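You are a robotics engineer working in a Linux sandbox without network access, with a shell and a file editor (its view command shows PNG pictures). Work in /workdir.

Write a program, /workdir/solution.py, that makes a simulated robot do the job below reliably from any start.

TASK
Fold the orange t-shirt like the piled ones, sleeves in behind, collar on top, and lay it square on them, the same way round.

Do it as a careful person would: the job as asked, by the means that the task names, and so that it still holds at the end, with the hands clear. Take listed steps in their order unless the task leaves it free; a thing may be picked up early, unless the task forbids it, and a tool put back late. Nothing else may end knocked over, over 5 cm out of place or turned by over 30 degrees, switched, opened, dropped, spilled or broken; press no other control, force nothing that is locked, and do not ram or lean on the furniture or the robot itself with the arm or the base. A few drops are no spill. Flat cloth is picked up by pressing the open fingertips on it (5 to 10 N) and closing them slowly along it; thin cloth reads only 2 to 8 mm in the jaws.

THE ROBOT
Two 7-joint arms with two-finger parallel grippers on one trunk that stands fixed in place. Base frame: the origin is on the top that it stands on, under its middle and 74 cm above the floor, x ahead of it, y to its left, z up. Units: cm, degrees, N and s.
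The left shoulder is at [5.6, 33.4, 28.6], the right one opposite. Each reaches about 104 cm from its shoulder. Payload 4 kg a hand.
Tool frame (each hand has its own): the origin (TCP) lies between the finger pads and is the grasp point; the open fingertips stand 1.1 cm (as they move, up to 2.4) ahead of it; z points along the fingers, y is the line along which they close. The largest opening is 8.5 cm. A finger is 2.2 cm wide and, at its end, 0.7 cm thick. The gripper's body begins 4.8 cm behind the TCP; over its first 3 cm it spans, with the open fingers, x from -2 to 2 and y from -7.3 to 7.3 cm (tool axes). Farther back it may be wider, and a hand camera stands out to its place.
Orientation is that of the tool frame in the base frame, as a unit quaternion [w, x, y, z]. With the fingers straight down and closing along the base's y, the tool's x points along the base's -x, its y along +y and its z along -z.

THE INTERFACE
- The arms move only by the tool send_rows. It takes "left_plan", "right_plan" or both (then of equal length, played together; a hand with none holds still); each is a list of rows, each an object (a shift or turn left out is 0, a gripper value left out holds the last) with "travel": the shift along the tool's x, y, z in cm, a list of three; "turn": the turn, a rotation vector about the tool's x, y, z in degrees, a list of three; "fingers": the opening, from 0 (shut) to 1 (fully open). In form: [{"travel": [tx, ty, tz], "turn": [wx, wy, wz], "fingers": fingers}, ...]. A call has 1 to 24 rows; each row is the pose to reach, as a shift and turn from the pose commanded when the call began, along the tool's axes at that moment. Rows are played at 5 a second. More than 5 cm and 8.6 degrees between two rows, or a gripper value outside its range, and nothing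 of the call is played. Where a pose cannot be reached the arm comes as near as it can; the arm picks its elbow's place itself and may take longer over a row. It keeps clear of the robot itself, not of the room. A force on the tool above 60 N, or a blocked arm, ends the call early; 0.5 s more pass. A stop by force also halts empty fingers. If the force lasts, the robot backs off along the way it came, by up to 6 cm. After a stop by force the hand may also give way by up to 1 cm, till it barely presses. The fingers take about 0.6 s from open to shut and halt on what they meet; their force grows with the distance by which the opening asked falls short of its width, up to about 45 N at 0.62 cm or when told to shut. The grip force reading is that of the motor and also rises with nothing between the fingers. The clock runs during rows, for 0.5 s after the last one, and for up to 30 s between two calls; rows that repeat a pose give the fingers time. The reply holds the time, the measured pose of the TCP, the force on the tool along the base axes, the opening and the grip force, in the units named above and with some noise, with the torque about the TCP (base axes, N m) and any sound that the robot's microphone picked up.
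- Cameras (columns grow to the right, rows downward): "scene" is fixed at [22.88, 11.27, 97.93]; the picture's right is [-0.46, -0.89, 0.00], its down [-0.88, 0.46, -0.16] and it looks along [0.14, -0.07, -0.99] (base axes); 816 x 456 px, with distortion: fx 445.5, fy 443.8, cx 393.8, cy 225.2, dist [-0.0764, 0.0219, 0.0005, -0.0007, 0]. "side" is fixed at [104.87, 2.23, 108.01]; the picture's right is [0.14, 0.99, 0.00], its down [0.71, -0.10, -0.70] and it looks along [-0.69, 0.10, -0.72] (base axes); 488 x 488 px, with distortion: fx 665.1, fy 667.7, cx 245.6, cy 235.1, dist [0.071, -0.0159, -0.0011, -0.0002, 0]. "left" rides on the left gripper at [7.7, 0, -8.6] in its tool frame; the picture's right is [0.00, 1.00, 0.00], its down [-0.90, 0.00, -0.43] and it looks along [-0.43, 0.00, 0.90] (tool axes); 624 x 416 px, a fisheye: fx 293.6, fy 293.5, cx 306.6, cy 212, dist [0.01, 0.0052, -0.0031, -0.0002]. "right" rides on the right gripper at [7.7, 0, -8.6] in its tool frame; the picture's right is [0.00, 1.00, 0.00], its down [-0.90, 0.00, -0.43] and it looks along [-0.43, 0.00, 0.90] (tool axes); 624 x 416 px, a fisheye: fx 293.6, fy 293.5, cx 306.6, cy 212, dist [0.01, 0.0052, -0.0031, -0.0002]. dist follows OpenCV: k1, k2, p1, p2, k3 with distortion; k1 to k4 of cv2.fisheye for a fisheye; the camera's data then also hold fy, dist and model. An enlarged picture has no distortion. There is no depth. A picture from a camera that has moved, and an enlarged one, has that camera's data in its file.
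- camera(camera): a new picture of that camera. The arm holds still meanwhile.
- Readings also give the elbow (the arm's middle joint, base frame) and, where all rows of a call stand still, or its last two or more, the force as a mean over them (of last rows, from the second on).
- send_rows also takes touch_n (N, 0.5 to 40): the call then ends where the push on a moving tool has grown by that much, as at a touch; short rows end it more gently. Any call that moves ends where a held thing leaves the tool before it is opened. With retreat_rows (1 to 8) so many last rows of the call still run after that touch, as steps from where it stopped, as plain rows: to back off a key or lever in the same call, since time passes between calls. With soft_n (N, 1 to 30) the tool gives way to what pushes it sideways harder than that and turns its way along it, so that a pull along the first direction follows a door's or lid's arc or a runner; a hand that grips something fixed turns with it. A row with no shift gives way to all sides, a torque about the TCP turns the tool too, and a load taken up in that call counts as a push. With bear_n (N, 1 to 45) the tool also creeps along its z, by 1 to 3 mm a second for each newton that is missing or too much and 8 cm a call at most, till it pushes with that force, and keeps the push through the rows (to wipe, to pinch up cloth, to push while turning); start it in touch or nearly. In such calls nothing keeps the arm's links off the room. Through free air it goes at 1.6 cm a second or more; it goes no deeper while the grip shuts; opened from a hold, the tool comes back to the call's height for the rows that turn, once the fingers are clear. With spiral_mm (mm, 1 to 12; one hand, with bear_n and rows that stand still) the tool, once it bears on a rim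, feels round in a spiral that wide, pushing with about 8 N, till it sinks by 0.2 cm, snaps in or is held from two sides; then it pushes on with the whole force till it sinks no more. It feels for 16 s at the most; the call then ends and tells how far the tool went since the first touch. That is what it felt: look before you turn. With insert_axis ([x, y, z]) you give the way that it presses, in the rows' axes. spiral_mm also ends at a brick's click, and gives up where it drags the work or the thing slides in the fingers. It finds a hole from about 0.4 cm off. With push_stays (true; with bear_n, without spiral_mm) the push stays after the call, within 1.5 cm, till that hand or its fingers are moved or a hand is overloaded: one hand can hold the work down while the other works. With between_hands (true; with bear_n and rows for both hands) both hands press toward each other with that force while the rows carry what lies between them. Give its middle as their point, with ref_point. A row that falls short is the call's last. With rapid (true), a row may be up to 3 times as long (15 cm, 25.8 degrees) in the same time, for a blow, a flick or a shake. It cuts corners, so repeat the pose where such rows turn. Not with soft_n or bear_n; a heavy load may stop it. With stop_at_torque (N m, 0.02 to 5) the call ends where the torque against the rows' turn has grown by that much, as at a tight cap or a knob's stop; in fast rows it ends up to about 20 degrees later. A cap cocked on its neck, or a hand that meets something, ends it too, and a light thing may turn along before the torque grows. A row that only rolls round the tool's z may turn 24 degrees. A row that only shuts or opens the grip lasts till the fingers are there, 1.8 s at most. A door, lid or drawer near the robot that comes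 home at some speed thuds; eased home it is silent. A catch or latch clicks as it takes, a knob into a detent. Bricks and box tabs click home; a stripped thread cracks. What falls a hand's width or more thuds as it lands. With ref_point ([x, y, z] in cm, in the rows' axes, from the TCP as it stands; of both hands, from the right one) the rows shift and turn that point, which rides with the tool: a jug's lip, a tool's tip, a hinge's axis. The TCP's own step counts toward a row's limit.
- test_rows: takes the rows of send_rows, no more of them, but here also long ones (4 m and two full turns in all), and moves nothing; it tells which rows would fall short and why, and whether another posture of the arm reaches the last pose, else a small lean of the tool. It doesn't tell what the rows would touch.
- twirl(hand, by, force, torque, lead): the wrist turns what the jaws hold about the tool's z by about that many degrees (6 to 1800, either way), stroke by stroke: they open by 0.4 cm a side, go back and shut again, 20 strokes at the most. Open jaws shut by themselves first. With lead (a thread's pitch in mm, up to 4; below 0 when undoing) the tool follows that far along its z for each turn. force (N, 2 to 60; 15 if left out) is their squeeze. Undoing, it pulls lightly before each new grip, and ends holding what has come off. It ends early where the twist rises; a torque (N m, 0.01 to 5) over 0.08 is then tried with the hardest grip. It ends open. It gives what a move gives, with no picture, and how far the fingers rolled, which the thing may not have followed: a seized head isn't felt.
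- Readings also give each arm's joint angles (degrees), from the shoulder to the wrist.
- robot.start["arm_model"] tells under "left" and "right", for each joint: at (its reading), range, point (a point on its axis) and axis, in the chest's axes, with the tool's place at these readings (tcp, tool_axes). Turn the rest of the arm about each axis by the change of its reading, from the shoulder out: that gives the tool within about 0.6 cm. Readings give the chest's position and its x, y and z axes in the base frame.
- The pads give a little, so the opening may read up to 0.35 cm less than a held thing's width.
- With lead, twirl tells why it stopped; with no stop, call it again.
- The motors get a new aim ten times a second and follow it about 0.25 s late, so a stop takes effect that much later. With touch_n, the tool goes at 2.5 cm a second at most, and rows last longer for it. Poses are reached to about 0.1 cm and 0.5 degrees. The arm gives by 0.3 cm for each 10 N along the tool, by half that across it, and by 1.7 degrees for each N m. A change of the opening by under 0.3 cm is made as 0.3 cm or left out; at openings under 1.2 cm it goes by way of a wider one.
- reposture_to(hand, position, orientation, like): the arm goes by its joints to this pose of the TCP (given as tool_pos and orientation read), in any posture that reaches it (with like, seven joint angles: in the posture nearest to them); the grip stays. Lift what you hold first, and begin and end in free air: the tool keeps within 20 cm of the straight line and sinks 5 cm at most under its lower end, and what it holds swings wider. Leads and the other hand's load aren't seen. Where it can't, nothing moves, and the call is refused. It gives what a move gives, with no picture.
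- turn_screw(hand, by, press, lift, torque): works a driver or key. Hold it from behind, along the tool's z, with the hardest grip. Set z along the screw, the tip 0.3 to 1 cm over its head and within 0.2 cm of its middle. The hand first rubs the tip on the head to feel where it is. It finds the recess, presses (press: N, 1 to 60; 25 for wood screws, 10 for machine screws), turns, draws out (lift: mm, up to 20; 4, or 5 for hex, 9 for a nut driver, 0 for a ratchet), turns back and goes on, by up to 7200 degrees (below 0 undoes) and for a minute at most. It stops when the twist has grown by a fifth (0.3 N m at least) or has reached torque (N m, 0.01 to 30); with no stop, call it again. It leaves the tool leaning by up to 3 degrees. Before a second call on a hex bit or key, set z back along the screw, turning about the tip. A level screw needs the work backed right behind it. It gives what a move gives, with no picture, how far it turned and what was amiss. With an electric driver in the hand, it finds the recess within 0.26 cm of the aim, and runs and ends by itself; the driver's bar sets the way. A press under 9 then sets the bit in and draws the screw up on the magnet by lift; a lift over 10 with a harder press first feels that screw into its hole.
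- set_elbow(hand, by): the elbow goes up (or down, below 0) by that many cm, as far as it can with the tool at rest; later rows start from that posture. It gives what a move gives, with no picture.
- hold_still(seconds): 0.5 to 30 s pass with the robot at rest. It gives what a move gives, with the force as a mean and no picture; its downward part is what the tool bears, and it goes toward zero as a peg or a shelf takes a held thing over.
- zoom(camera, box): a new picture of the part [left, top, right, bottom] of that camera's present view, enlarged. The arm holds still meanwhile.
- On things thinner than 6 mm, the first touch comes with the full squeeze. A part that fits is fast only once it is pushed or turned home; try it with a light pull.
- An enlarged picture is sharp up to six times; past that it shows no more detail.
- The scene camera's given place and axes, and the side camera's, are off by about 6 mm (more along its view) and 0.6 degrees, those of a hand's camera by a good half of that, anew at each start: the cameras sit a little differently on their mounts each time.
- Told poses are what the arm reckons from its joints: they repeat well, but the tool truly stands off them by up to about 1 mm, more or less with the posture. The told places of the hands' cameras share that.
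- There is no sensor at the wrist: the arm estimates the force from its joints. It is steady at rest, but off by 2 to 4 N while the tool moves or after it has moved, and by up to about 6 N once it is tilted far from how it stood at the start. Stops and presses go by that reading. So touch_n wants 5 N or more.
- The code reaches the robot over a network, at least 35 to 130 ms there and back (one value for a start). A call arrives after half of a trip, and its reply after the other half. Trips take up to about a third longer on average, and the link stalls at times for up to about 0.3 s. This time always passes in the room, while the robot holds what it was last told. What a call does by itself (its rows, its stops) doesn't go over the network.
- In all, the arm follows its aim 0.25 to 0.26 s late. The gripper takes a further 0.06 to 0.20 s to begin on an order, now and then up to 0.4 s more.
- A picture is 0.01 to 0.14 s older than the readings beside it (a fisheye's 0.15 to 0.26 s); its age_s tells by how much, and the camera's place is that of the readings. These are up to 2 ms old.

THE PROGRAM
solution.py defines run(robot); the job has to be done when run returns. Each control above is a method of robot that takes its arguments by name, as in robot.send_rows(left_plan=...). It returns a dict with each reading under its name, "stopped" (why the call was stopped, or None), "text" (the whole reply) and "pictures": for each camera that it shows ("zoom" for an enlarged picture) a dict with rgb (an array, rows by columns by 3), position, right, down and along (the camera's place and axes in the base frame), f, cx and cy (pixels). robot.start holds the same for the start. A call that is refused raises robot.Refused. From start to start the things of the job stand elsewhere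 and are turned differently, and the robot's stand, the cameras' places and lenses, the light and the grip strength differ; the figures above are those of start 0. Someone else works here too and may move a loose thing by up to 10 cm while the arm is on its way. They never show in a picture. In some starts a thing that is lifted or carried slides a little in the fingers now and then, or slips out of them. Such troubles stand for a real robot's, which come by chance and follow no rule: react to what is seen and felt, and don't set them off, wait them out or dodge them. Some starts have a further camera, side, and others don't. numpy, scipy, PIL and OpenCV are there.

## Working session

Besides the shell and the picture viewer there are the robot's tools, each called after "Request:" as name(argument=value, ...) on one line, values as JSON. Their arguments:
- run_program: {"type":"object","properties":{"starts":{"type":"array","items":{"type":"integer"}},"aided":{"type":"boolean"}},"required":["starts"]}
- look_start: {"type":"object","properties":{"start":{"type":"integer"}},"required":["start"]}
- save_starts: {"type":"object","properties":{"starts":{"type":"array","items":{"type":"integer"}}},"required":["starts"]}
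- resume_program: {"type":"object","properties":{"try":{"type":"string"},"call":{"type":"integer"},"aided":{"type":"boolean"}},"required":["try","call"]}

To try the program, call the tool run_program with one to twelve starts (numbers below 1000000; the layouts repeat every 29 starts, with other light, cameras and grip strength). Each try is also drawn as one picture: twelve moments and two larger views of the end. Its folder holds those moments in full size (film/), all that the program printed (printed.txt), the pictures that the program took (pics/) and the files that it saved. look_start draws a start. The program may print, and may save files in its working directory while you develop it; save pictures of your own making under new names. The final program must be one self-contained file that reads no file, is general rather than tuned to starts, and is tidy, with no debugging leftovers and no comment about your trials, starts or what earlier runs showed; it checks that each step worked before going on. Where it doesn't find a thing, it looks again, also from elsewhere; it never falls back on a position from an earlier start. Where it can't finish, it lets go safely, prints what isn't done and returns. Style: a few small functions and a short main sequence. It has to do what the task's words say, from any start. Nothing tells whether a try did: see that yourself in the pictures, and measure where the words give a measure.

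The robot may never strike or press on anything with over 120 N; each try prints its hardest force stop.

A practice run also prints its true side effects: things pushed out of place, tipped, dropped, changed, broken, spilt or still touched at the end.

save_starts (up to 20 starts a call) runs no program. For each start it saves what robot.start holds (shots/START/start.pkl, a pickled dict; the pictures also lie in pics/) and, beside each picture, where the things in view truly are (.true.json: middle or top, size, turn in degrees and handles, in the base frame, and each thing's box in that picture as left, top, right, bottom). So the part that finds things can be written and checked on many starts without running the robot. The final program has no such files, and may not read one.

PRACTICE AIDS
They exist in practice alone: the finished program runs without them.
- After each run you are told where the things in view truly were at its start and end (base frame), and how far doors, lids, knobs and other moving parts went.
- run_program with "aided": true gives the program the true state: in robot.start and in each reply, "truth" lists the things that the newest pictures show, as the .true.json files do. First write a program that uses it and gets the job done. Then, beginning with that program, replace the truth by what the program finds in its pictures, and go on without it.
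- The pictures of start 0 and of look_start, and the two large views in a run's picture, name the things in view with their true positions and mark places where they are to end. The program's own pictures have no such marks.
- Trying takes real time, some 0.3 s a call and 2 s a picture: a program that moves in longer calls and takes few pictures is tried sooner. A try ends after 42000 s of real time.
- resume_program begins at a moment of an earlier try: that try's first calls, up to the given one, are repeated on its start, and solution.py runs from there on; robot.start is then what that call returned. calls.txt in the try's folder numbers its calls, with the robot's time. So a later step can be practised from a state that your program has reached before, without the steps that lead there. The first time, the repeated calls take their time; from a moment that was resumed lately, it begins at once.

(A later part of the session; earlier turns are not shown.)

```bash
cd /workdir && sed -n 340,660p src/d_job.py
```

```text
BY_HEM, BY_SHOULDERS, BY_NECK = Grip(-39.2, 13.3, 3), Grip(-6.7, 12.5, 3), Grip(-2.7, 5.8, 2.5)


def outermost(scene, shirt, score):
    """The frame at the point of the outline with the best score, among those that fingers can be set on."""
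    ring = outline(shirt)
    hindrance = 4 * over(2.5 - lookup(scene.edge, ring)) + 2 * over(1.5 - lookup(scene.clear, ring))
    return corner_at(shirt, ring[np.argmax(score(ring) - hindrance)])


def broad_corner(scene, shirt):
    middle, rounded = MAP[shirt].mean(), depth_in(morph(shirt, cv2.MORPH_OPEN, 3))
    return outermost(scene, shirt, lambda ring: np.abs(ring - middle) + 0.8 * lookup(rounded, ring))


def next_corner(scene, shirt, held, rounds):
    """A corner to try: after a round that failed, the far end of that round or else one that was not held."""
    if not held:
        return broad_corner(scene, shirt)
    if rounds % 3:
        return outermost(scene, shirt, lambda ring: np.abs(ring - held[0]) - np.abs(ring - held[1]) / 2)
    middle = MAP[shirt].mean()
    return outermost(scene, shirt, lambda ring: np.abs(ring - middle) - over(12 - np.abs(ring - np.c_[held])).sum(0))


def draw_out(rig, scene, shirt, corner, twist):
    """Lift the shirt by a corner and trail it along the table; give the frame of that corner."""
    hold, sites, stops = Frame(corner.world(-NEAR_INSET), corner.ahead), scene.sites(), laying_stops(42, 6)
    ends = [sites.origin, sites.world(-39)]
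    costs = scene.effort(*ends[::-1 if scene.pile.frame.ahead.real < 0 else 1]) + scene.crowding(sites.world(TRAILED))
    costs += 3 * scene.brink(sites.world(np.array([-24, -36, -48])), 14) + scene.aloof(sites.world(-22))
    stop_places, results = sites.world(stops[0][::2]), []
    for hand in HANDS:
        def planner(site):
            return cheapest([plan_ways({hand: way}, (0, -15, 15)) for way in solo_ways(hold, site, stops, twist)])

        carrying = reach_cost(hand, stop_places) + scene.straying(stop_places, stops[1][::2])
        results.append(choose_site(sites, costs + carrying.sum(1) + reach_cost(hand, hold.origin), planner))
    _, site, ways = cheapest(results)
    pinch(rig, scene, ways, shirt)
    hang(rig, ways)
    carry(rig, ways, HANGING + 1)
    let_go(rig)
    return site


def stretch(rig, scene, ways):
    """Draw the hands apart till the hanging cloth is taut, and fit the rest of their ways to that width."""
    def apart():
        return abs(place_of(rig.pose("left") - rig.pose("right")))

    planned = place_of(ways["left"][-1] - ways["right"][-1])
    outward = make_pose(unit(planned) * (52 - apart()) / 2, 0, 0)
    rig.move({"left": [rig.pose("left") + outward], "right": [rig.pose("right") - outward]}, touch_n=5)
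    rig.call("hold_still", seconds=0.5)
    check_held(rig)
    change, results = unit(planned) * (apart() - 1) - planned, []
    for share in (0.5, 0.25, 0.75, 0, 1):
        moved = {hand: make_pose(place_of(ways[hand]) + part * change, *ways[hand].T[2:4])[HANGING:]
                 for hand, part in zip(HANDS, (share, share - 1))}
        cost, moved = plan_ways(moved)
        results.append((cost + abs(share - 0.5) + scene.effort(*(place_of(moved[hand][-1:]) for hand in HANDS)), moved))
    return cheapest(results)[1]


def opening_cost(scene, sites, stops, nearward, leftward):
    """How awkward it is to lay the opened shirt at these sites, with its near end and the left hand to those sides."""
    shoulders = [sites.world(-8 + 22 * nearward), sites.world(-23 + 8 * nearward)]
    cloth = sites.world(OPENED.real + nearward * OPENED.imag)
    return (carrying_cost(scene, sites, stops, 23 * leftward) + scene.crowding(cloth) + scene.aloof(sites.world(-13))
            + scene.effort(*shoulders[::1 if nearward == leftward else -1]) + 1.5 * nearward.imag)


def plan_opening(scene, near, far):
    """The best site and ways for laying the shirt down by the holds at its two ends."""
    span, sites, stops, results = near.origin - far.origin, scene.sites(), laying_stops(32, 3), []
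    for nearward, leftward in itertools.product((1j, -1j), repeat=2):
        hold, left = Frame(far.origin + span / 2, unit(span) / nearward), leftward * abs(span) / 2

        def planner(site):
            ways = pair_ways(hold, 0, site, stops, left, 46 / abs(span))
            for hand, corner in zip(HANDS, (near, far) if nearward == leftward else (far, near)):
                ways[hand][0, 3] += np.clip(bearing((corner.ahead / span) ** 2) / 2, -45, 45)
            return plan_ways(ways, (0, -20, 20))

        if pair_cost(hold.world(left), hold.world(-left)) < pair_cost(hold.world(-left), hold.world(left)) + 3:
            turning = np.abs(sites.ahead - hold.ahead)[:, 0] ** 2 / 2
            results.append(choose_site(sites, opening_cost(scene, sites, stops, nearward, leftward) + turning, planner))
    return cheapest(results)[1:]


def open_out(rig, scene, trail):
    """Take both ends of the trailed shirt, hang it taut and lay it down; give its likely frame and the places held."""
    shirt = look_for_shirt(rig, trail.world(-20)).shirt
    near = outermost(scene, shirt, lambda ring: trail.local(ring).real - np.abs(trail.local(ring).imag) / 4)
    far = outermost(scene, shirt, lambda ring: np.abs(ring - near.origin))
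    near, far = Frame(near.world(-NEAR_INSET), near.ahead), Frame(far.world(-FAR_INSET), far.ahead)
    site, ways = plan_opening(scene, near, far)
    pinch(rig, scene, ways, shirt)
    hang(rig, ways)
    laying = stretch(rig, scene, ways)
    carry(rig, laying)
    let_go(rig, 2 * site.ahead)
    order = sorted(HANDS, key=lambda hand: abs(place_of(ways[hand][0]) - near.origin))
    return Frame(site.world(8), site.ahead), [place_of(laying[hand][-1]) for hand in order]


def edge_hold(scene, shirt, frame, grip):
    """A hold for two hands just inside the cloth's edge ahead of a frame, and the local place of its left end."""
    local = frame.local(MAP[morph(shirt, cv2.MORPH_OPEN, 1)])
    hindrance = (over(3 - np.abs(lookup(scene.clear, frame.world(local - 1)))) ** 2
                 + over(4.2 - lookup(scene.edge, frame.world(local - grip.inset))) ** 2)
    score = local.real - 1.5 * hindrance
    left, right = (frame.world(local[np.argmax(score - 4 * np.abs(local.imag - side))] - grip.inset)
                   for side in (grip.across, -grip.across))
    return Frame((left + right) / 2, unit(left - right) / 1j), 1j * abs(left - right) / 2


def spread(rig, scene, shirt, frame, grip, turn_over=False):
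    """Lift the shirt by one end and lay it where it can be folded; give its likely frame, or None if out of reach."""
    from_middle = grip.along - HEM.real / 2
    end, (flats, folding), results = np.sign(from_middle), scene.folding, []
    hold, across = edge_hold(scene, shirt, Frame(frame.origin, end * frame.ahead), grip)
    outward, hold = hold.ahead, Frame(hold.origin, -hold.ahead if turn_over else hold.ahead)
    sites = Frame(flats.world(grip.along), end * flats.ahead)
    stops = laying_stops(abs(from_middle) - HEM.real / 2, 3, 5)
    for left in (across, -across):
        def planner(site):
            return plan_ways(pair_ways(hold, -outward, site, stops, left), (0, -25, 25, -55, 55))

        carrying = carrying_cost(scene, sites, stops, left) + pair_cost(hold.world(left), hold.world(-left))
        results.append(choose_site(sites, folding + 0.3 * carrying, planner, 6))
    _, site, ways = cheapest(results)
    if not is_safe(ways):
        return None
    pinch(rig, scene, ways, shirt, outward)
    hang(rig, ways)
    carry(rig, ways, HANGING + 1)
    let_go(rig, 4 * site.ahead)
    return Frame(site.world(-end * grip.along), end * site.ahead)


def sleeves_aside(scene, shirt, frame):
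    """Tell that no sleeve lies on the body: each one shows beside it, or hangs over the table's edge."""
    local = frame.local(MAP[shirt])
    return all(area((side * local.imag > HEM.imag + 1) & (local.real > WAIST)) > 9
               or lookup(scene.edge, frame.world(-12 + 18j * side)) < 1 for side in (1, -1))


def ready_to_fold(scene, view, frame, lifts):
    """Tell if the flat shirt lies face up and at a good enough site; less will do after several lifts."""
    return (area(view.printed) > 10 and (lifts > 2 or sleeves_aside(scene, view.shirt, frame))
            and folding_cost(scene, frame) < scene.folding[1].min() + 10 + 10 * lifts)


def ends_in_shape(scene, shirt, guess):
    """The grips at those ends of the shirt that can be made out, each with the frame which that end gives."""
    skirt_misfit, skirt = likeliest_match(shirt, SKIRT, guess, scene.edge < 0.5)
    upper_misfit, upper = match(shirt, YOKE, guess)
    if upper_misfit > 0.35 or abs(upper.origin - guess.origin) > 6:
        upper_misfit, upper = cheapest([match(shirt, edges) for edges in (UPPER_EDGE, mirrored(UPPER_EDGE))])
    return [(BY_HEM, skirt)] * int(skirt_misfit < 0.74) + [(BY_SHOULDERS, upper)] * int(upper_misfit < 0.65)


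def spread_by_any(rig, scene, view, ends):
    """Spread the shirt by the first end in reach, turning it over if it lies face down; give the grip and its frame."""
    for grip, frame in ends:
        face_down = area(view.printed) < 1.5 and frame.local(MAP[view.shirt]).real.max() > -6
        laid = spread(rig, scene, view.shirt, frame, grip, face_down)
        if laid:
            return grip, laid
    return None, None


def lay_flat(rig, scene, guess):
    """Get the shirt to lie flat, face up, at a good site; give its frame, at the neck."""
    held, rounds, lifts, grip = [], 0, 0, None
    while rig.time() < TIME_LIMIT:
        view = look_for_shirt(rig, guess.world(-21))
        ends = sorted(ends_in_shape(scene, view.shirt, guess), key=lambda end: end[0] == grip)
        misfit, whole = match(view.shirt, SKIRT + YOKE)
        flat = misfit < 1 and BY_HEM in dict(ends)
        if flat and ready_to_fold(scene, view, whole, lifts):
            return whole
        ends = [(BY_HEM, whole), (BY_SHOULDERS, whole)] if flat else ends if lifts < 4 else []
        (grip, guess), lifts = spread_by_any(rig, scene, view, ends), lifts + 1
        if not grip:
            trail = draw_out(rig, scene, view.shirt, next_corner(scene, view.shirt, held, rounds), TWISTS[rounds % 3])
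            (guess, held), rounds, lifts = open_out(rig, scene, trail), rounds + 1, 0
    raise Impasse("the shirt would not lie flat")


# ---------------------------------------------------------------- folding

WAIST_INSET = 3.2  # how far inside its sides the strip is held
SLACK, ROLL = 0.4, 12  # while it hangs the hands close in and roll inward, which keeps the tucked sides in
LAST_STOP = -9.2  # where along the pile the waist is set down
ROUNDING = 1.1  # by how much a folded shirt is larger than its top looks


def shape(left, right):
    """The edges that show of a shirt that is that wide to either side of its middle."""
    hem = HEM.real + 1j * np.array([left, left, -right, -right]) + [17, 0, 0, 17]
    return [[-1.3 - 8j, *NECKLINE, -1.3 + 8j], hem]


def tuck(rig, scene, shirt, frame, side, drag):
    """Lift one fold line till the side beyond it hangs free, and lay the line back with that side underneath."""
    outward, local = 1j * side * frame.ahead, frame.local(MAP[shirt])
    line = local.real[np.abs(local.imag - side * (FOLD - 1)) < 1]
    ends = min(np.percentile(line, 99.5) - 2.7, COLLAR_END + 1), line.min() + 2
    inward, heights = np.array([0, 4.2, 14, 7, -drag]), [0, 10.4, 16, 8, 1.2]
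    ways = [make_pose(frame.world(end + 1j * side * fold) - inward * outward, heights, bearing(frame.ahead))
            for end, fold in zip(ends, (FOLD - TAPER, FOLD + TAPER))]
    _, ways = cheapest([plan_ways(dict(zip(order, ways)), (0, -12, 12)) for order in (HANDS, HANDS[::-1])])
    pinch(rig, scene, ways, shirt)
    carry(rig, ways, 1, 3)
    carry(rig, ways, 3, step=3)
    let_go(rig, outward)


def plan_piling(pile, hold, across):
    """The cost and the ways of bringing a strip onto the pile, held that far to either side of its waist."""
    length, shares = -WAIST - 1, np.array([1, 1, 0.5, 0])
    stops = LAST_STOP + length * shares, PILE_TOP + length * shares + [3, 0, 1.2, 2.4]
    ways = pair_ways(hold, 0, pile, stops, 1j * across * np.sign(pile.ahead.real))
    inward = np.r_[0, np.ones(len(shares) + 2), 0] * unit(place_of(ways["right"] - ways["left"]))
    closing_in = make_pose(SLACK * inward, 0, 0, ROLL * inward)
    return plan_ways({"left": ways["left"] + closing_in, "right": ways["right"] - closing_in}, (0,), range(-40, 41, 10))


def pile_up(rig, scene, shirt, strip):
    """Lift the strip by its waist, so that it hangs doubled, and lay it on the pile with the collar half on top."""
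    if not look_for_pile(rig, scene, scene.pile.frame.origin):
        raise Setback("the pile is not in full view")
    waist, local = strip.length / 2 + WAIST, strip.frame.local(MAP[shirt])
    low, high = np.percentile(local.imag[np.abs(local.real - waist) < 2], [1, 99])
    hold = Frame(strip.frame.world(waist + 0.5j * (low + high)), strip.frame.ahead)
    _, ways = plan_piling(scene.pile.frame, hold, (high - low) / 2 - WAIST_INSET)
    pinch(rig, scene, ways, shirt, kind=DEEP)
    hang(rig, ways)
    carry(rig, ways, HANGING + 1, step=2.5)
    let_go(rig, 0, 3.5)


def fold_and_pile(rig, scene, frame):
    """Tuck both sides under, sleeves and all, till nothing stands out; then double the strip onto the pile."""
    widths = {1: HEM.imag, -1: HEM.imag}
    for _ in range(6):
        shirt = look_for_shirt(rig, frame.world(-20), 0.6).shirt
        misfit, frame = match(shirt, shape(*widths.values()), frame)
        if misfit > 1.4:
            break
        across = frame.local(MAP[shirt]).imag
        standing_out = [side for side in widths if (side * across).max() > STRIP + 1.6]
        with recovering(rig, scene):
            if not standing_out:
                return pile_up(rig, scene, shirt, box_round(shirt, frame.ahead))
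            side = max(standing_out, key=widths.get)
            tuck(rig, scene, shirt, frame, side, drag=1 if widths[-side] > STRIP else 0)
            widths[side] = STRIP
    raise Setback("the shirt is out of shape")


def flaws_of(view, pile):
    """What may be amiss with the piled shirt, each as a share of what would still pass."""
    ring, emblem = pile.frame.local(outline(view.shirt)), pile.frame.local(MAP[view.printed])
    overhangs = np.array([xy(ring).max(0), -xy(ring).min(0)]) - (np.array(pile[1:]) + ROUNDING) / 2
    flanks = [side * ring.imag[(side * ring.imag > 5) & (np.abs(ring.real) < 9)] for side in (1, -1)]
    return {"its edges are off those of the pile": np.abs(overhangs).max() / 2.5,
            "its size is not that of the others": np.abs(overhangs.sum(0)).max() / 2.5,
            "something sticks out": max(flank.max() - np.median(flank) if len(flank) else 9 for flank in flanks) / 1.5,
            "it is not square": (1 - area(view.shirt) / np.ptp(xy(ring), axis=0).prod()) / 0.2,
            "its front is not in the middle on top": abs(emblem.imag.mean()) / 2.5 if area(view.printed) > 20 else 9,
            "the pile shows beside it": area(view.blue) / 70}


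def inspect(rig, scene):
    """A view of the piled shirt, its worst flaw and how grave that is."""
    view = look_for_shirt(rig, scene.pile.frame.origin, PILE_TOP + 1)
    return view, *max(flaws_of(view, scene.pile).items(), key=lambda flaw: flaw[1])


# ---------------------------------------------------------------- the job

LAST_REFOLD, TIME_LIMIT = 620, 900  # s


def do_job(rig):
    """Go through the steps, anew after a setback, till the shirt lies neatly on the pile."""
    scene = guess = None
    for _ in range(20):
        with recovering(rig, scene):
            if not scene:
                scene, guess = survey(rig)
                continue
            fold_and_pile(rig, scene, lay_flat(rig, scene, guess))
            view, flaw, gravity = inspect(rig, scene)
            if gravity < 1:
                return
            if rig.time() > LAST_REFOLD:
                raise Impasse("the shirt lies on the pile, but " + flaw)
            print("Folding again:", flaw)
            folded = box_round(view.shirt, scene.pile.frame.ahead).frame
            guess = spread(rig, scene, view.shirt, folded, BY_NECK) or Frame(folded.world(21), folded.ahead)
    raise Impasse("the shirt is not folded on the pile")


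def run(robot):
    try:
        do_job(Rig(robot))
        print("The shirt lies folded on the pile.")
    except Impasse as reason:
        print("Not done:", reason)
```

```bash
cd /workdir && ls dev tmp | head -150 && ls runs | tail -30 && cat dev/harness.py && cat tmp/v.py
```

```text
dev:
base0.py
base1.py
bench.py
brief.py
build.py
cam.py
cloth.py
e1.py
e2.py
e3.py
e4.py
edit.py
fin.py
harness.py
ideal.py
ids.py
ik.py
jit.py
kin.py
lg.py
mock.py
mock0.py
mock1.py
q.py
replay.py
rows.py
sheet.py
stories.py
story.py
strips.py
tops.py
variants.py
world.py

tmp:
a.png
b.png
b1.py
b2.py
b3.py
b4.py
bg.sh
built.py
c1.py
c2.py
c3.py
c4.py
d_job_A.py
e.py
film0.pkl
film1.pkl
film10.pkl
film11.pkl
film12.pkl
film13.pkl
film14.pkl
film15.pkl
film16.pkl
film17.pkl
film18.pkl
film19.pkl
film2.pkl
film20.pkl
film21.pkl
film22.pkl
film23.pkl
film24.pkl
film25.pkl
film26.pkl
film27.pkl
film28.pkl
film3.pkl
film4.pkl
film5.pkl
film6.pkl
film7.pkl
film8.pkl
film9.pkl
heap.pkl
heap_B10h19_0.pkl
heap_B10h19_1.pkl
heap_B10h19_2.pkl
heap_B10h19_3.pkl
heap_B13_1.pkl
heap_B13_3.pkl
heap_B14h20kindgridMUS04MUT09_1.pkl
heap_B14h20kindgridMUS04MUT09_3.pkl
heap_B22_0.pkl
heap_B22_2.pkl
heap_B7_0.pkl
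heap_B7_2.pkl
heap_B8h255kindgrid_0.pkl
heap_B8h255kindgrid_2.pkl
ik2.py
k1.py
k2.py
k3.py
k4.py
k5.py
k6.py
k7.py
k8.py
log.txt
looks.pkl
looks2.pkl
m0.txt
m1.py
m1.txt
m2.py
m2.txt
m3.py
m4.py
m5.py
m6.py
mock0.png
mock1.png
mock10.png
mock11.png
mock12.png
mock16.png
mock17.png
mock2.png
mock20.png
mock21.png
mock24.png
mock25.png
mock26.png
mock3.png
mock4.png
mock5.png
mock6.png
mock7.png
mock9.png
mock_all.txt
n1.py
n2.py
pinches.pkl
rows_013_start10.pkl
rows_013_start12.pkl
rows_013_start20.pkl
rows_013_start24.pkl
rows_013_start5.pkl
rows_013_start9.pkl
rows_014_start12.pkl
rows_014_start13.pkl
rows_014_start18.pkl
rows_014_start25.pkl
rows_014_start3.pkl
rows_014_start6.pkl
015_start12
015_start13
015_start18
015_start25
015_start3
015_start6
016_start13
016_start17
016_start24
016_start25
016_start26
016_start9
017_start0
017_start13
017_start15
017_start16
017_start19
017_start23
018_start1
018_start15
018_start16
018_start21
018_start28
018_start7
019_start408
019_start414
019_start417
019_start420
019_start421
019_start428
import time as _time, sys as _sys
_LOG = open('log.txt', 'w'); _T0 = _time.time(); _N = [0]
def log(*a): _LOG.write(' '.join(map(str, a)) + '\n'); _LOG.flush()
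def _r(v, n=1): return str(np.round(np.asarray(v, float), n).tolist()).replace(' ', '').replace('.0,', ',').replace('.0]', ']')
def _c(z): return '(%.1f,%.1f)' % (np.real(z), np.imag(z))
def _where():
    f = _sys._getframe(2); st = []
    while f:
        if f.f_globals is globals() and not f.f_code.co_name.startswith(('_', '<')) and f.f_code.co_name not in ('call', 'move', 'run', 'picture'): st.append(f.f_code.co_name)
        f = f.f_back
    return '/'.join(st[::-1][-3:])
class _Out(BaseException): pass
_call = Rig.call
def _logged(self, control, **k):
    if _time.time() - _T0 > WALL and not self.holding: raise _Out()
    r = _call(self, control, **k); _N[0] += 1
    head = '%d t%.1f w%d %s %s' % (_N[0], self.state['time_s'], _time.time() - _T0, _where(), k.get('camera', ''))
    if control == 'camera':
        for t in r.get('truth') or []:
            if 'own_corners' in t: head += ' TRUTH own %s neck %s open %s top %s' % (_r(t['own_corners']), _r(t['neck']), t['lies_open'], t['top_z'])
    else:
        for h in HANDS:
            if h + '_plan' in k or k.get('hand') == h: head += ' | %s %s F%s w%s ff%.0f q%s' % (h[0], _r(self.pose(h)), _r(r[h + '_force'], 0), r[h + '_grip_width'], r[h + '_finger_force'], _r(r[h + '_joint angles'], 0))
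        odd = [l for l in r['text'].split('\n') if l and not l.startswith(('left_', 'right_', 'chest', 'time', 'truth')) and 'joints allow' not in l]
        if r['stopped'] or odd: head += ' !! %s %s' % (str(r['stopped'])[:110].replace('the force on the tool changed by as much as was asked; the commanded pose now', 'TOUCH'), str(odd)[:200] if not r['stopped'] else '')
    log(head); return r
Rig.call = _logged
def _spy(name, after):
    f = globals()[name]
    def _g(*a, **k):
        r = f(*a, **k); after(r, *a, **k); return r
    globals()[name] = _g
def _shots(r, rig, *a, **k):
    for c in ('scene', 'side'):
        if c in rig.robot.start['pictures']: rig.call('camera', camera=c)
_spy('carry', _shots)
_spy('match', lambda r, m, e, *a, **k: log('   match n%d %.2f at %s %.0f area %d' % (sum(map(len, e)), r[0], _c(r[1].origin), bearing(r[1].ahead), area(m))))
_spy('folding_sites', lambda r, *a: log('   folding min %.1f' % r[1].min()))
_spy('plan_piling', lambda r, *a: 'folding_sites' in _where() or log('   piling %.1f' % r[0]))
_spy('ready_to_fold', lambda r, sc, v, f, n: log('   ready', r, n, area(v.printed), sleeves_aside(sc, v.shirt, f), '%.1f' % tucking_cost(sc, f)))
_spy('choose_site', lambda r, *a: log('   site %.1f %s %.0f' % (r[0], _c(r[1].origin), bearing(r[1].ahead))))
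_spy('find_pile', lambda r, *a: log('   pile', r[1], '%s %.1f %.1f x %.1f' % (_c(r[0].frame.origin), bearing(r[0].frame.ahead), r[0].length, r[0].width)))
_spy('flaws_of', lambda r, *a: log('   flaws', {k.split()[1]: round(float(x), 2) for k, x in r.items()}))
_spy('box_round', lambda r, *a: log('   box %s %.1f %.1f x %.1f' % (_c(r.frame.origin), bearing(r.frame.ahead), r.length, r.width)))
_pile_up = pile_up
WAISTS = []
def pile_up(rig, *a):
    v = WAISTS.pop(0) if WAISTS else {}; old = {k: globals()[k] for k in v}; globals().update(v); log('   WAIST', v)
    try: _pile_up(rig, *a)
    finally: globals().update(old)
    _shots(None, rig); log('   ALL', rig.call('camera', camera='scene').get('truth'))
_inspect = inspect
FORCE = 0
def inspect(*a):
    global FORCE
    view, flaw, gravity = _inspect(*a); FORCE -= 1
    return view, flaw, (gravity if FORCE < 0 else 2)
_spy('is_safe', lambda r, *a: r or log('   PRINT unsafe'))
_print = print
def print(*a, **k):
    _print(*a, **k)
    if not k: log('   PRINT', *a)
_run = run
def run(robot):
    v = VARIANTS.get((*robot.start['left_tool_pos'], *robot.start['right_tool_pos']), {}); globals().update(v); log(v)
    try: _run(robot)
    except _Out: print('wall')
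    except Exception:
        import traceback; log(traceback.format_exc()); print('EXC')
WALL = 6000
VARIANTS = {}
import sys; sys.path.insert(0,'/workdir/dev'); from variants import write
write({},int(sys.argv[1]),''.join(a+'\n' for a in sys.argv[2:]))
```

```bash
cd /workdir && python3 dev/brief.py runs/019_* 2>&1 | cut -c1-200 | head -220
```

```text
== runs/019_start408
Traceback (most recent call last):
  File "/workdir/dev/brief.py", line 5, in <module>
    for l in open(f'/workdir/runs/{run}/log.txt'):
             ~~~~^^^^^^^^^^^^^^^^^^^^^^^^^^^^^^^^
FileNotFoundError: [Errno 2] No such file or directory: '/workdir/runs/runs/019_start408/log.txt'
```

```bash
cd /workdir && python3 dev/brief.py 019_start408 019_start428 019_start414 2>&1 | cut -c1-220 | head -150
```

```text
== 019_start408

13 t38 [1.75 1.72 0.87 1.26 1.16 1.96] draw_out r(22,-5,0)0.4 ->r(35,-47) 
30 t70 [] open_out l(30,-8,1)0.36 r(35,-47,0)0.49 taut44 ->l(14,-8) r(7,-51) 
48 t104 [0.50 0.49 0.41 1.25 1.23 1.28] spread l(40,-24,0)0.33 r(34,-50,0)0.36 ->l(24,-0) r(51,-5) 
67 t141 [0.60 0.59 0.21 0.96 RTT 0.88] tuck l(46,-8,0)0.23 r(38,-44,0)0.36 ->l(48,-8) r(40,-44) 
83 t169 [0.82] tuck l(29,-5,0)0.4 r(24,-42,1)0.33 ->l(28,-5) r(23,-42) <box (34.2,-25.5) -100.4 43.5 x 19.5> 
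101 t198 [0.80] pile_up l(29,-24,0)0.63 r(41,-26,1)0.53 
    105 pile_up/pile_up/carry !! None ['left hand out of reach, approached as far as the arm can: row 6 (row 6: joint 4 at its end (1 is at the shoulder); short by 0.7 cm and 3.0 degrees)']
 
    106 pile_up/pile_up/carry !! stopped in row 1 (left hand): the arm was blocked (forearm on something outside); the commanded pose is now th
 <Setback: a hand was held up> ->l(33,-22) <Setback: the shirt is out of shape> 
123 t248 [1.58 1.91 1.81 1.46 1.63 1.61 2.02] draw_out r(26,-25,1)0.43 ->r(35,-48) 
141 t284 [] open_out l(36,-11,0)0.2 r(34,-48,0)0.36 taut44 ->l(14,-9) r(7,-52) 
157 t316 [1.82 1.30 0.39 1.15 1.09 1.71] draw_out l(18,-9,0)0.36 ->l(22,-45) 
173 t349 [] open_out l(41,-12,1)0.49 r(23,-44,0)0.36 taut43 ->l(14,-10) r(7,-52) 
189 t381 [1.22 1.18 0.67 0.70 0.91 1.65] draw_out r(16,-7,0)0.4 ->r(35,-48) 
206 t413 [] open_out l(28,-10,0)0.4 r(34,-48,1)0.63 taut46 ->l(15,-8) r(7,-52) 
223 t446 [1.28 1.28 0.53 0.82 0.76 1.50] draw_out r(38,-20,0)0.36 ->r(35,-47) 
239 t474 [] open_out l(36,-5,0)0.4 r(35,-47,0)0.36 taut50 <wall>
== 019_start428

13 t38 [1.73 1.72 1.45 1.27 1.17 1.96] draw_out r(26,-1,0)0.59 ->r(35,-48) 
30 t67 [] open_out l(23,-10,0)0.16 r(34,-48,0)0.65 <Setback: the fingers caught too little cloth> ->l(23,-10) r(34,-48) 
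38 t87 [1.36 1.16 0.51 1.15 1.08 1.61] draw_out r(34,-47,0)0.72 ->r(35,-47) 
54 t115 [] open_out l(23,-12,1)0.32 r(34,-49,0)0.43 taut51 
    58 lay_flat/open_out/stretch !! stopped in row 2 (left hand): the held thing left the tool; the commanded pose is now the measured one
 <Setback: the shirt has slipped from the fingers> ->r(33,-22) 
73 t150 [1.89 1.73 1.27 1.63 1.56 1.97] draw_out r(30,-34,1)0.49 ->r(35,-47) 
89 t178 [] open_out l(38,-13,0)0.43 r(35,-46,0)0.59 taut41 ->l(14,-13) r(6,-52) 
106 t210 [1.46 1.33 0.53 0.94 0.66 1.58] draw_out l(17,-12,0)0.43 ->l(20,-45) 
123 t242 [] open_out l(40,-8,0)0.4 r(21,-45,0)0.65 taut50 ->l(15,-7) r(6,-56) 
142 t278 [1.51 1.27 0.64 0.44 0.83 1.52] spread l(35,-39,1)0.29 r(14,-52,1)0.36 ->l(18,-40) r(43,-45) 
160 t318 [0.29 0.29 0.23 0.53 RFF] spread l(20,-5,0)0.4 r(47,-8,0)0.43 ->l(25,-0) r(51,-5) 
178 t353 [0.45 0.44 0.17 0.73 RTT 0.67] tuck l(46,-8,0)0.49 r(40,-44,0)0.4 ->l(48,-8) r(42,-44) 
194 t379 [0.76] tuck l(29,-5,0)0.52 r(26,-42,1)0.4 ->l(28,-5) r(25,-42) <box (35.0,-25.5) -97.4 43.6 x 18.5> 
212 t409 [0.82] pile_up l(29,-24,1)0.72 r(41,-25,1)0.85 ->l(27,23) r(34,13) <flaws {edges: 0.55, size: 0.65, sticks: 0.38, is: 0.63, front: 0.01, pile: 0.07}> <Folding again: its size is not that of the others> <box (22.
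233 t448 [] spread l(13,14,5)0.36 r(20,4,5)0.43 ->l(24,-45) r(36,-47) 
247 t478 [1.67 1.31 0.49 1.23 1.12 1.44] draw_out r(45,-8,0)0.49 <wall>
== 019_start414

14 t39 [1.87 1.73 0.83 1.28 1.19 1.97] draw_out l(28,11,1)0.47 ->l(13,-15) 
31 t67 [] open_out l(30,18,1)0.31 r(13,-14,0)0.39 taut44 <Setback: the shirt has slipped from the fingers> ->r(28,3) 
51 t104 [2.03 1.78 1.39 1.69 1.73 2.00] draw_out l(38,3,1)0.39 ->l(12,-15) 
67 t131 [] open_out l(36,12,1)0.44 r(13,-14,1)0.31 taut42 ->l(25,32) r(11,-6) 
83 t159 [1.38 0.96 0.55 1.14 1.14 1.33] draw_out l(28,29,1)0.36 ->l(13,-15) 
100 t188 [] open_out l(41,11,0)0.39 r(13,-14,1)0.39 taut47 ->l(26,34) r(10,-8) 
118 t220 [1.46 1.27 0.57 0.66 0.58 1.55] spread l(31,31,1)0.36 r(42,8,0)0.39 ->l(22,27) r(46,18) 
136 t254 [0.48 0.47 0.20 0.68 RTT 0.70] tuck l(28,24,0)0.31 r(13,-8,0)0.47 ->l(26,24) r(11,-7) 
152 t278 [0.50] tuck l(42,18,0)0.44 r(29,-15,0)0.39 ->l(42,18) r(30,-15) <box (27.2,5.9) 68.3 41.9 x 19.6> 
170 t306 [0.45] pile_up l(32,2,0)0.73 r(22,6,1)0.75 ->l(56,31) r(48,25) <flaws {edges: 0.16, size: 0.18, sticks: 0.48, is: 0.57, front: 0.41, pile: 0.0}> <Folding again: it is not square> <box (47.1,35.6) 126.4 23.1 x 18
190 t348 [] spread l(48,45,5)0.29 r(38,38,5)0.29 ->l(22,32) r(12,26) 
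205 t380 [1.18 1.18 0.53 1.29 1.01 1.41] draw_out l(27,-12,0)0.39 ->l(12,-15) 
222 t410 [] open_out l(32,20,1)0.36 r(13,-16,1)0.39 taut48 ->l(26,36) r(10,-9) 
238 t439 [1.41 1.26 0.60 0.70 0.68 1.48] draw_out l(29,38,1)0.36 ->l(12,-15) 
256 t471 [] open_out l(42,10,0)0.44 r(13,-15,1)0.44 taut43 ->l(26,33) r(11,-7) 
274 t504 [0.70 0.69 0.34 1.34] spread l(44,23,4)0.0 r(40,-3,0)0.29 <Setback: the fingers caught too little cloth> ->l(44,23) r(40,-3) 
284 t527 [1.34 0.57 0.49 1.00 1.11 1.31] spread l(46,21,0)0.52 r(39,-2,0)0.44 <wall>
```

```bash
cd /workdir && grep -n "pile_up" runs/019_start408/log.txt | cut -c1-420 | head -30
```

```text
126:94 t185.9 w2429 pile_up/look_for_pile/look_at left TRUTH own [[41.9,-5.7,0.2],[32.2,-3.9,0.4],[34.8,-38.9,0.5],[29.3,-36.6,0.1]] neck [30.3,-46.2,0.2] open 0.53 top 3.0
129:95 t189.5 w2438 pile_up/pinch/travel  | l [28.6,-23.5,12.3,-10.4,9.5,-1.9] F[-1,-0,0] w6.04 ff0 q[72,45,-1,70,11,61,-68] | r [40.3,-25.7,12.3,-10.3,-19.9,3.5] F[-1,1,2] w6.01 ff0 q[8,32,3,99,-7,68,-12]
130:96 t189.5 w2439 pile_up/pinch/check_unmoved left TRUTH own [[41.9,-5.7,0.2],[32.2,-3.9,0.4],[34.8,-38.9,0.5],[29.3,-36.6,0.1]] neck [30.3,-46.2,0.2] open 0.53 top 3.0
131:97 t189.5 w2441 pile_up/pinch/check_unmoved right TRUTH own [[41.9,-5.7,0.2],[32.2,-3.9,0.4],[34.8,-38.9,0.5],[29.3,-36.6,0.1]] neck [30.3,-46.2,0.2] open 0.53 top 3.0
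132:98 t191.8 w2451 pile_up/pile_up/pinch  | l [28.8,-23.4,2.2,-10.4,10,-1.7] F[-0,-0,-0] w6.04 ff0 q[73,52,0,76,12,48,-70] | r [40.4,-25.6,2.5,-10.7,-19.7,3.7] F[-2,1,-0] w6.01 ff0 q[8,42,2,104,-9,54,-10]
133:99 t193.9 w2493 pile_up/pinch/press_and_close  | l [28.8,-23.6,0.1,-10.4,10,-1.9] F[-1,-1,4] w5.71 ff2 q[73,54,1,76,12,46,-70] !! stopped in row 1 (left hand): TOUCH li 
134:100 t195.9 w2544 pile_up/pinch/press_and_close  | r [40.4,-25.6,0.1,-10.7,-19.7,3.7] F[-2,2,4] w6.01 ff0 q[8,45,2,104,-9,51,-10] !! stopped in row 1 (right hand): TOUCH l 
135:101 t197.7 w2591 pile_up/pinch/press_and_close  | l [29,-23.8,0.5,-10.5,10.1,-2.4] F[-2,1,6] w0.63 ff21 q[73,54,1,76,12,45,-70] | r [40.7,-25.6,0.6,-10.7,-19.7,3.6] F[-5,2,14] w0.53 ff9 q[8,45,2,103,-9,52,-10]
136:102 t203.0 w2730 pile_up/hang/carry  | l [12.1,14.8,28.9,-76.7,51.8,-9.9] F[-1,3,-0] w0.59 ff20 q[102,4,-46,131,35,92,-86] | r [14.5,3.8,28.6,-76.2,-19.4,28.4] F[-3,0,-0] w0.4 ff31 q[34,1,-14,116,-39,60,-105]
137:103 t203.0 w2734 pile_up/pile_up/hang scene TRUTH own [[14.8,4.4,10.2],[15.7,16.8,12.2],[13.6,6.5,14.8],[14,10.2,14.5]] neck [12.2,8.1,8.2] open 0.12 top 31.3
138:104 t203.0 w2739 pile_up/pile_up/hang side TRUTH own [[15,4.6,10.1],[15.5,16.9,12.2],[13.5,6.6,14.7],[13.9,10.3,14.5]] neck [11.9,8.3,8.2] open 0.12 top 31.2
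139:105 t206.2 w2809 pile_up/pile_up/carry  | l [16.4,15.9,22.1,-75.9,24,-16.5] F[-2,0,-2] w0.59 ff20 q[90,-28,-9,145,28,53,-38] | r [19.5,5.2,21.6,-76.1,-19.3,28.4] F[-3,1,1] w0.4 ff31 q[32,13,-13,118,-41,51,-94] !! None ['left hand out of reach, approached as far as the arm can: row 6 (row 6: joint 4 at its end (1 is at the shoulder); short by 0.7 cm and 3.0 degrees)']
140:106 t211.4 w2926 pile_up/pile_up/carry  | l [16.2,15.7,22.2,-76.9,23.2,-16.6] F[-3,1,-1] w0.59 ff20 q[15,-45,-27,144,-22,50,47] | r [19.5,5.2,21.6,-76.1,-19.3,28.4] F[-3,0,1] w0.4 ff31 q[32,13,-13,118,-41,51,-94] !! stopped in row 1 (left hand): the arm was blocked (forearm on something outside); the commanded pose is now th 
```

```bash
cd /workdir && cat tmp/k1.py && echo ------- && cat tmp/k2.py && echo ------- && cat tmp/k6.py && echo ------ && cat tmp/k4.py && echo ----- && cat dev/ideal.py
```

```text
"""Collect all looks of lay_flat with truth."""
import sys,glob,re,os,pickle,ast; sys.path.insert(0,'/workdir/dev')
import mock,cam,numpy as np
S=mock.load(); out=[]
for d in sorted(glob.glob('/workdir/runs/01[0-9]_start*')):
    run=os.path.basename(d)
    if not os.path.exists(d+'/log.txt'): continue
    L=open(d+'/log.txt').read().split('\n'); F=[f for f in sorted(glob.glob(d+'/pics/*.png')) if not os.path.basename(f).startswith('000') and re.search('left|right',os.path.basename(f))]
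    k=0; last=None; op=None; hands=None
    for n,l in enumerate(L):
        m=re.match(r'\d+ t\S+ w\d+ (\S+) (left|right)( TRUTH own (\S+) neck (\S+)|$)',l)
        if m:
            if k<len(F): last=dict(run=run,f=F[k],where=m[1],own=ast.literal_eval(m[4]) if m[4] else None,neck=ast.literal_eval(m[5]) if m[5] else None,op=op,hands=hands)
            k+=1
        m=re.match(r'\d+ t\S+ w\d+ (\S+)/let_go',l)
        if m: op=m[1].split('/')[-1]; hands=[complex(*map(float,p.split(',')[:2])) for p in re.findall(r'\| [lr] \[([^]]*)\]',l)]
        if l.startswith('   match') and last and 'lay_flat' in last['where']+L[n-1] or l.startswith('   match') and last and 'look_for_shirt' in last['where'] and n+3<len(L) and all(x.startswith('   match') for x in L[n:n+3]):
            if last['own']: out.append(last)
            last=None
print(len(out))
for o in out:
    v=S.read_view(cam.load(o['f'])); o['shirt']=np.packbits(v.shirt); o['printed']=S.area(v.printed)
pickle.dump(out,open('/workdir/tmp/looks.pkl','wb'))
import collections; print(collections.Counter((o['run'][:3],o['op']) for o in out))
-------
import sys,pickle,os; sys.path.insert(0,'/workdir/dev'); sys.path.insert(0,'/workdir/tmp')
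import mock,cam,numpy as np,cv2
from mock import STAND
from multiprocessing import Pool
S=mock.load(); T=pickle.load(open('/workdir/tmp/tables.pkl','rb')); L=pickle.load(open('/workdir/tmp/looks.pkl','rb'))
def mask(o): return np.unpackbits(o['shirt']).reshape(S.MAP.shape)>0
def job(o):
    m=mask(o); i=int(o['run'].split('start')[1])%29; edge=S.depth_in(T[STAND[i]][0])
    own=np.array([complex(*p[:2]) for p in o['own']])
    r={}
    r['whole']=S.match(m,S.SKIRT+S.YOKE); r['skirt']=S.match(m,S.SKIRT,hidden=edge<.5); r['upper']=S.cheapest([S.match(m,e) for e in (S.UPPER_EDGE,S.mirrored(S.UPPER_EDGE))])
    return {k:(float(v[0]),complex(v[1].origin),complex(v[1].ahead)) for k,v in r.items()}
if __name__=='__main__':
    L2=[o for o in L if o['op'] in('open_out','spread')]
    with Pool(2) as p: R=p.map(job,L2)
    for o,r in zip(L2,R):
        o['m']=r; own=np.array([complex(*p[:2]) for p in o['own']]); f=S.Frame(*r['skirt'][1:]); h=f.world(np.array([S.HEM,np.conj(S.HEM)]))
        e=min(np.abs(h-own[:2]).max(),np.abs(h[::-1]-own[:2]).max())
        f=S.Frame(*r['upper'][1:]); en=abs(f.world(-1.7)-complex(*o['neck'][:2]))
        print(o['run'],os.path.basename(o['f'])[:3],o['op'][:6],'whole %.2f skirt %.2f (err %.0f) upper %.2f (err %.0f) print %.0f hemw %.0f'%(r['whole'][0],r['skirt'][0],e,r['upper'][0],en,o['printed'],abs(own[0]-own[1])),'BADSKIRT' if r['skirt'][0]<.75 and e>8 else '','BADUPPER' if r['skirt'][0]>=.75 and r['upper'][0]<.65 and en>7 else '')
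    pickle.dump(L2,open('/workdir/tmp/looks2.pkl','wb'))
-------
import sys,pickle,os; sys.path.insert(0,'/workdir/dev'); sys.path.insert(0,'/workdir/tmp')
import mock,cam,numpy as np,cv2
from sheet import sheet
from strips import rect2
S=mock.load(); L=pickle.load(open('/workdir/tmp/looks2.pkl','rb')); ims=[];labs=[]
def mask(o): return np.unpackbits(o['shirt']).reshape(S.MAP.shape)>0
for o in L:
    r=o['m']; flat=r['whole'][0]<1 and r['skirt'][0]<.72
    if o['op']=='spread' and (flat==(sys.argv[1]=='flat')):
        own=np.array([complex(*p[:2]) for p in o['own']]); n=complex(*o['neck'][:2]); a=S.unit(n-own[:2].mean()); f=S.Frame(n+1.7*a,a); m=mask(o)
        y,fy=S.match(m,S.YOKE,f); im=rect2(cam.load(o['f']),n-19*a,a,.5,3.6,29,29)
        q=fy.world(np.array(S.YOKE[0])); q=(q-(n-19*a))/a; cv2.polylines(im,[np.int32(np.c_[29-q.imag,29-q.real]*3.6)],False,(255,0,0),1)
        cv2.putText(im,'w%.2f s%.2f u%.2f y%.2f'%(r['whole'][0],r['skirt'][0],r['upper'][0],y),(1,200),0,.42,(0,0,0),1)
        ims.append(im); labs.append(o['run'].replace('start','')+' '+os.path.basename(o['f'])[:3])
cv2.imwrite('/workdir/tmp/a.png',sheet(ims,int(sys.argv[2]),None,labs))
------
import sys,inspect; sys.path.insert(0,'/workdir/dev'); sys.path.insert(0,'/workdir/tmp')
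from n1 import *
import build
src=build.build(); a=src.index('def posture'); b=src.index('class Course'); exec(src[a:b].replace('def posture','def parts').replace("(over(np.array(excess)) ** 2).sum(0), balls","(over(np.array(excess)) ** 2),roll"),S.__dict__)
N='near far bend straight roll behind close room ahead'.split()
def show(sc,f):
    p,w=S.plan_piling(sc.pile.frame,S.Frame(f.world(S.WAIST),f.ahead),S.STRIP-S.WAIST_INSET); print(f.origin,round(S.bearing(f.ahead)),round(p,1))
    for h in w:
        e,roll=S.parts(h,w[h])
        for j in range(len(w[h])): print('   ',h,np.round(w[h][j]),'roll %.0f'%roll[j],{N[k]:round(e[k,j],1) for k in range(9) if e[k,j]>.3})
for i,o,a in ((15,32.5-42.5j,-90),(15,22.5,110),(26,30-47.5j,-100),(23,30-47.5j,-100)): show(scene(i),S.Frame(o,S.heading(a)))
-----
"""Plans the usual sequence on every layout with ideal cloth shapes, and draws it."""
import sys,pickle,json,time; sys.path.insert(0,'/workdir/dev'); sys.path.insert(0,'/workdir/tmp')
import mock,cam,numpy as np,cv2
from n1 import S,scene,px,base,OUT,STAND
from sheet import sheet
from multiprocessing import Pool
F=S.Frame; H=S.heading
def ring(f): return S.outline(S.read_view(cam.load('/workdir/runs/'+f)).shirt)[::3]
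def mask(r): m=np.zeros(S.MAP.shape,np.uint8); cv2.fillPoly(m,[px(r)],1); return m>0
HEAP=F(31.3+1.7j,S.unit(35.2+10.8j-31.3-1.7j)).local(ring('017_start0/pics/011_left.png'))
TRAIL=F(32.5-47.5j,H(-100)).local(ring('017_start15/pics/029_right.png'))
O=F(17.5+7.5j,H(160)); OPEN=O.local(ring('017_start16/pics/050_left.png')); SK=O.local(6+14.5j),H(151-160)
def job(i):
    sc=scene(i); tr=json.load(open(f'/workdir/shots/{i}/pics/000_scene.true.json'))['things'][0]; W=[]; notes=[]; ims=[]; st={}
    def pinch(rig,s,ways,shirt,*a,**k):
        im=base(sc); im[shirt]=(150,180,255); W.append(ways)
        for h,w in ways.items():
            if w[0,2]<9:
                col=(0,0,255) if h=='left' else (0,140,0); cv2.polylines(im,[px(S.place_of(w))],False,col,2); cv2.circle(im,px(S.place_of(w[0])),6,col,-1); cv2.circle(im,px(S.place_of(w[min(4,len(w)-1)])),8,col,2)
        ims.append(im); notes.append('%.0f/%.0f g%.0f e%.0f'%(st['c'],max(S.posture(h,w)[0].max() for h,w in ways.items()),S.gaps(*(S.posture(h,w)[1] for h,w in ways.items())).diagonal().min(),min(S.lookup(sc.edge,S.place_of(w[0])) for w in ways.values() if w[0,2]<9)))
    S.pinch=pinch; S.hang=S.carry=S.let_go=lambda *a,**k:None; S.stretch=lambda r,s,w:w; ch=S.cheapest
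    def ch2(r):
        r=ch(r)
        if sys._getframe(1).f_code.co_name not in ('best_pair',): st['c']=r[0]; st['r']=r
        return r
    S.cheapest=ch2
    def show(r): cv2.polylines(ims[-1],[px(r)],True,(0,0,0),1); return mask(r)
    c=sc.heap; m=mask(F(c,S.unit(complex(*tr['own_corners'][3][:2])-c)).world(HEAP)); t=time.process_time()
    trail=S.draw_out(None,sc,m,S.broad_corner(sc,m),50); m=show(trail.world(TRAIL))
    S.look_for_shirt=lambda *a:S.View(m,m,m,m); place,held=S.open_out(None,sc,trail); site=st['r'][1]
    same=site.local(held[0]).imag>0; f=(lambda z:z) if same else np.conj; m=show(site.world(f(OPEN))); sk=F(site.world(f(SK[0])),site.ahead*f(SK[1])); notes[-1]+=' same' if same else ' mirror'
    for n,turn in enumerate((False,True)):
        sk=S.spread(None,sc,m,sk,S.BY_HEM,turn); m=show(sk.world(OUT)); notes[-1]+=' f%.0f/%.0f l%.0f'%(S.folding_cost(sc,sk),sc.folding[1].min(),S.lying_cost(sc,F(np.array([[sk.origin]]),np.array([[sk.ahead]])))[0])
    S.cheapest=ch; notes[0]='%d %s cpu%.0f'%(i,notes[0],time.process_time()-t)
    return [im[40:360,100:600][::-1,::-1].copy() for im in ims],notes
if __name__=='__main__':
    ids=[int(a) for a in sys.argv[1:]]
    with Pool(2,maxtasksperchild=1) as p: R=p.map(job,ids,1)
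    cv2.imwrite('/workdir/tmp/a.png',sheet([a for r in R for a in r[0]],8,240,[a for r in R for a in r[1]]))
```

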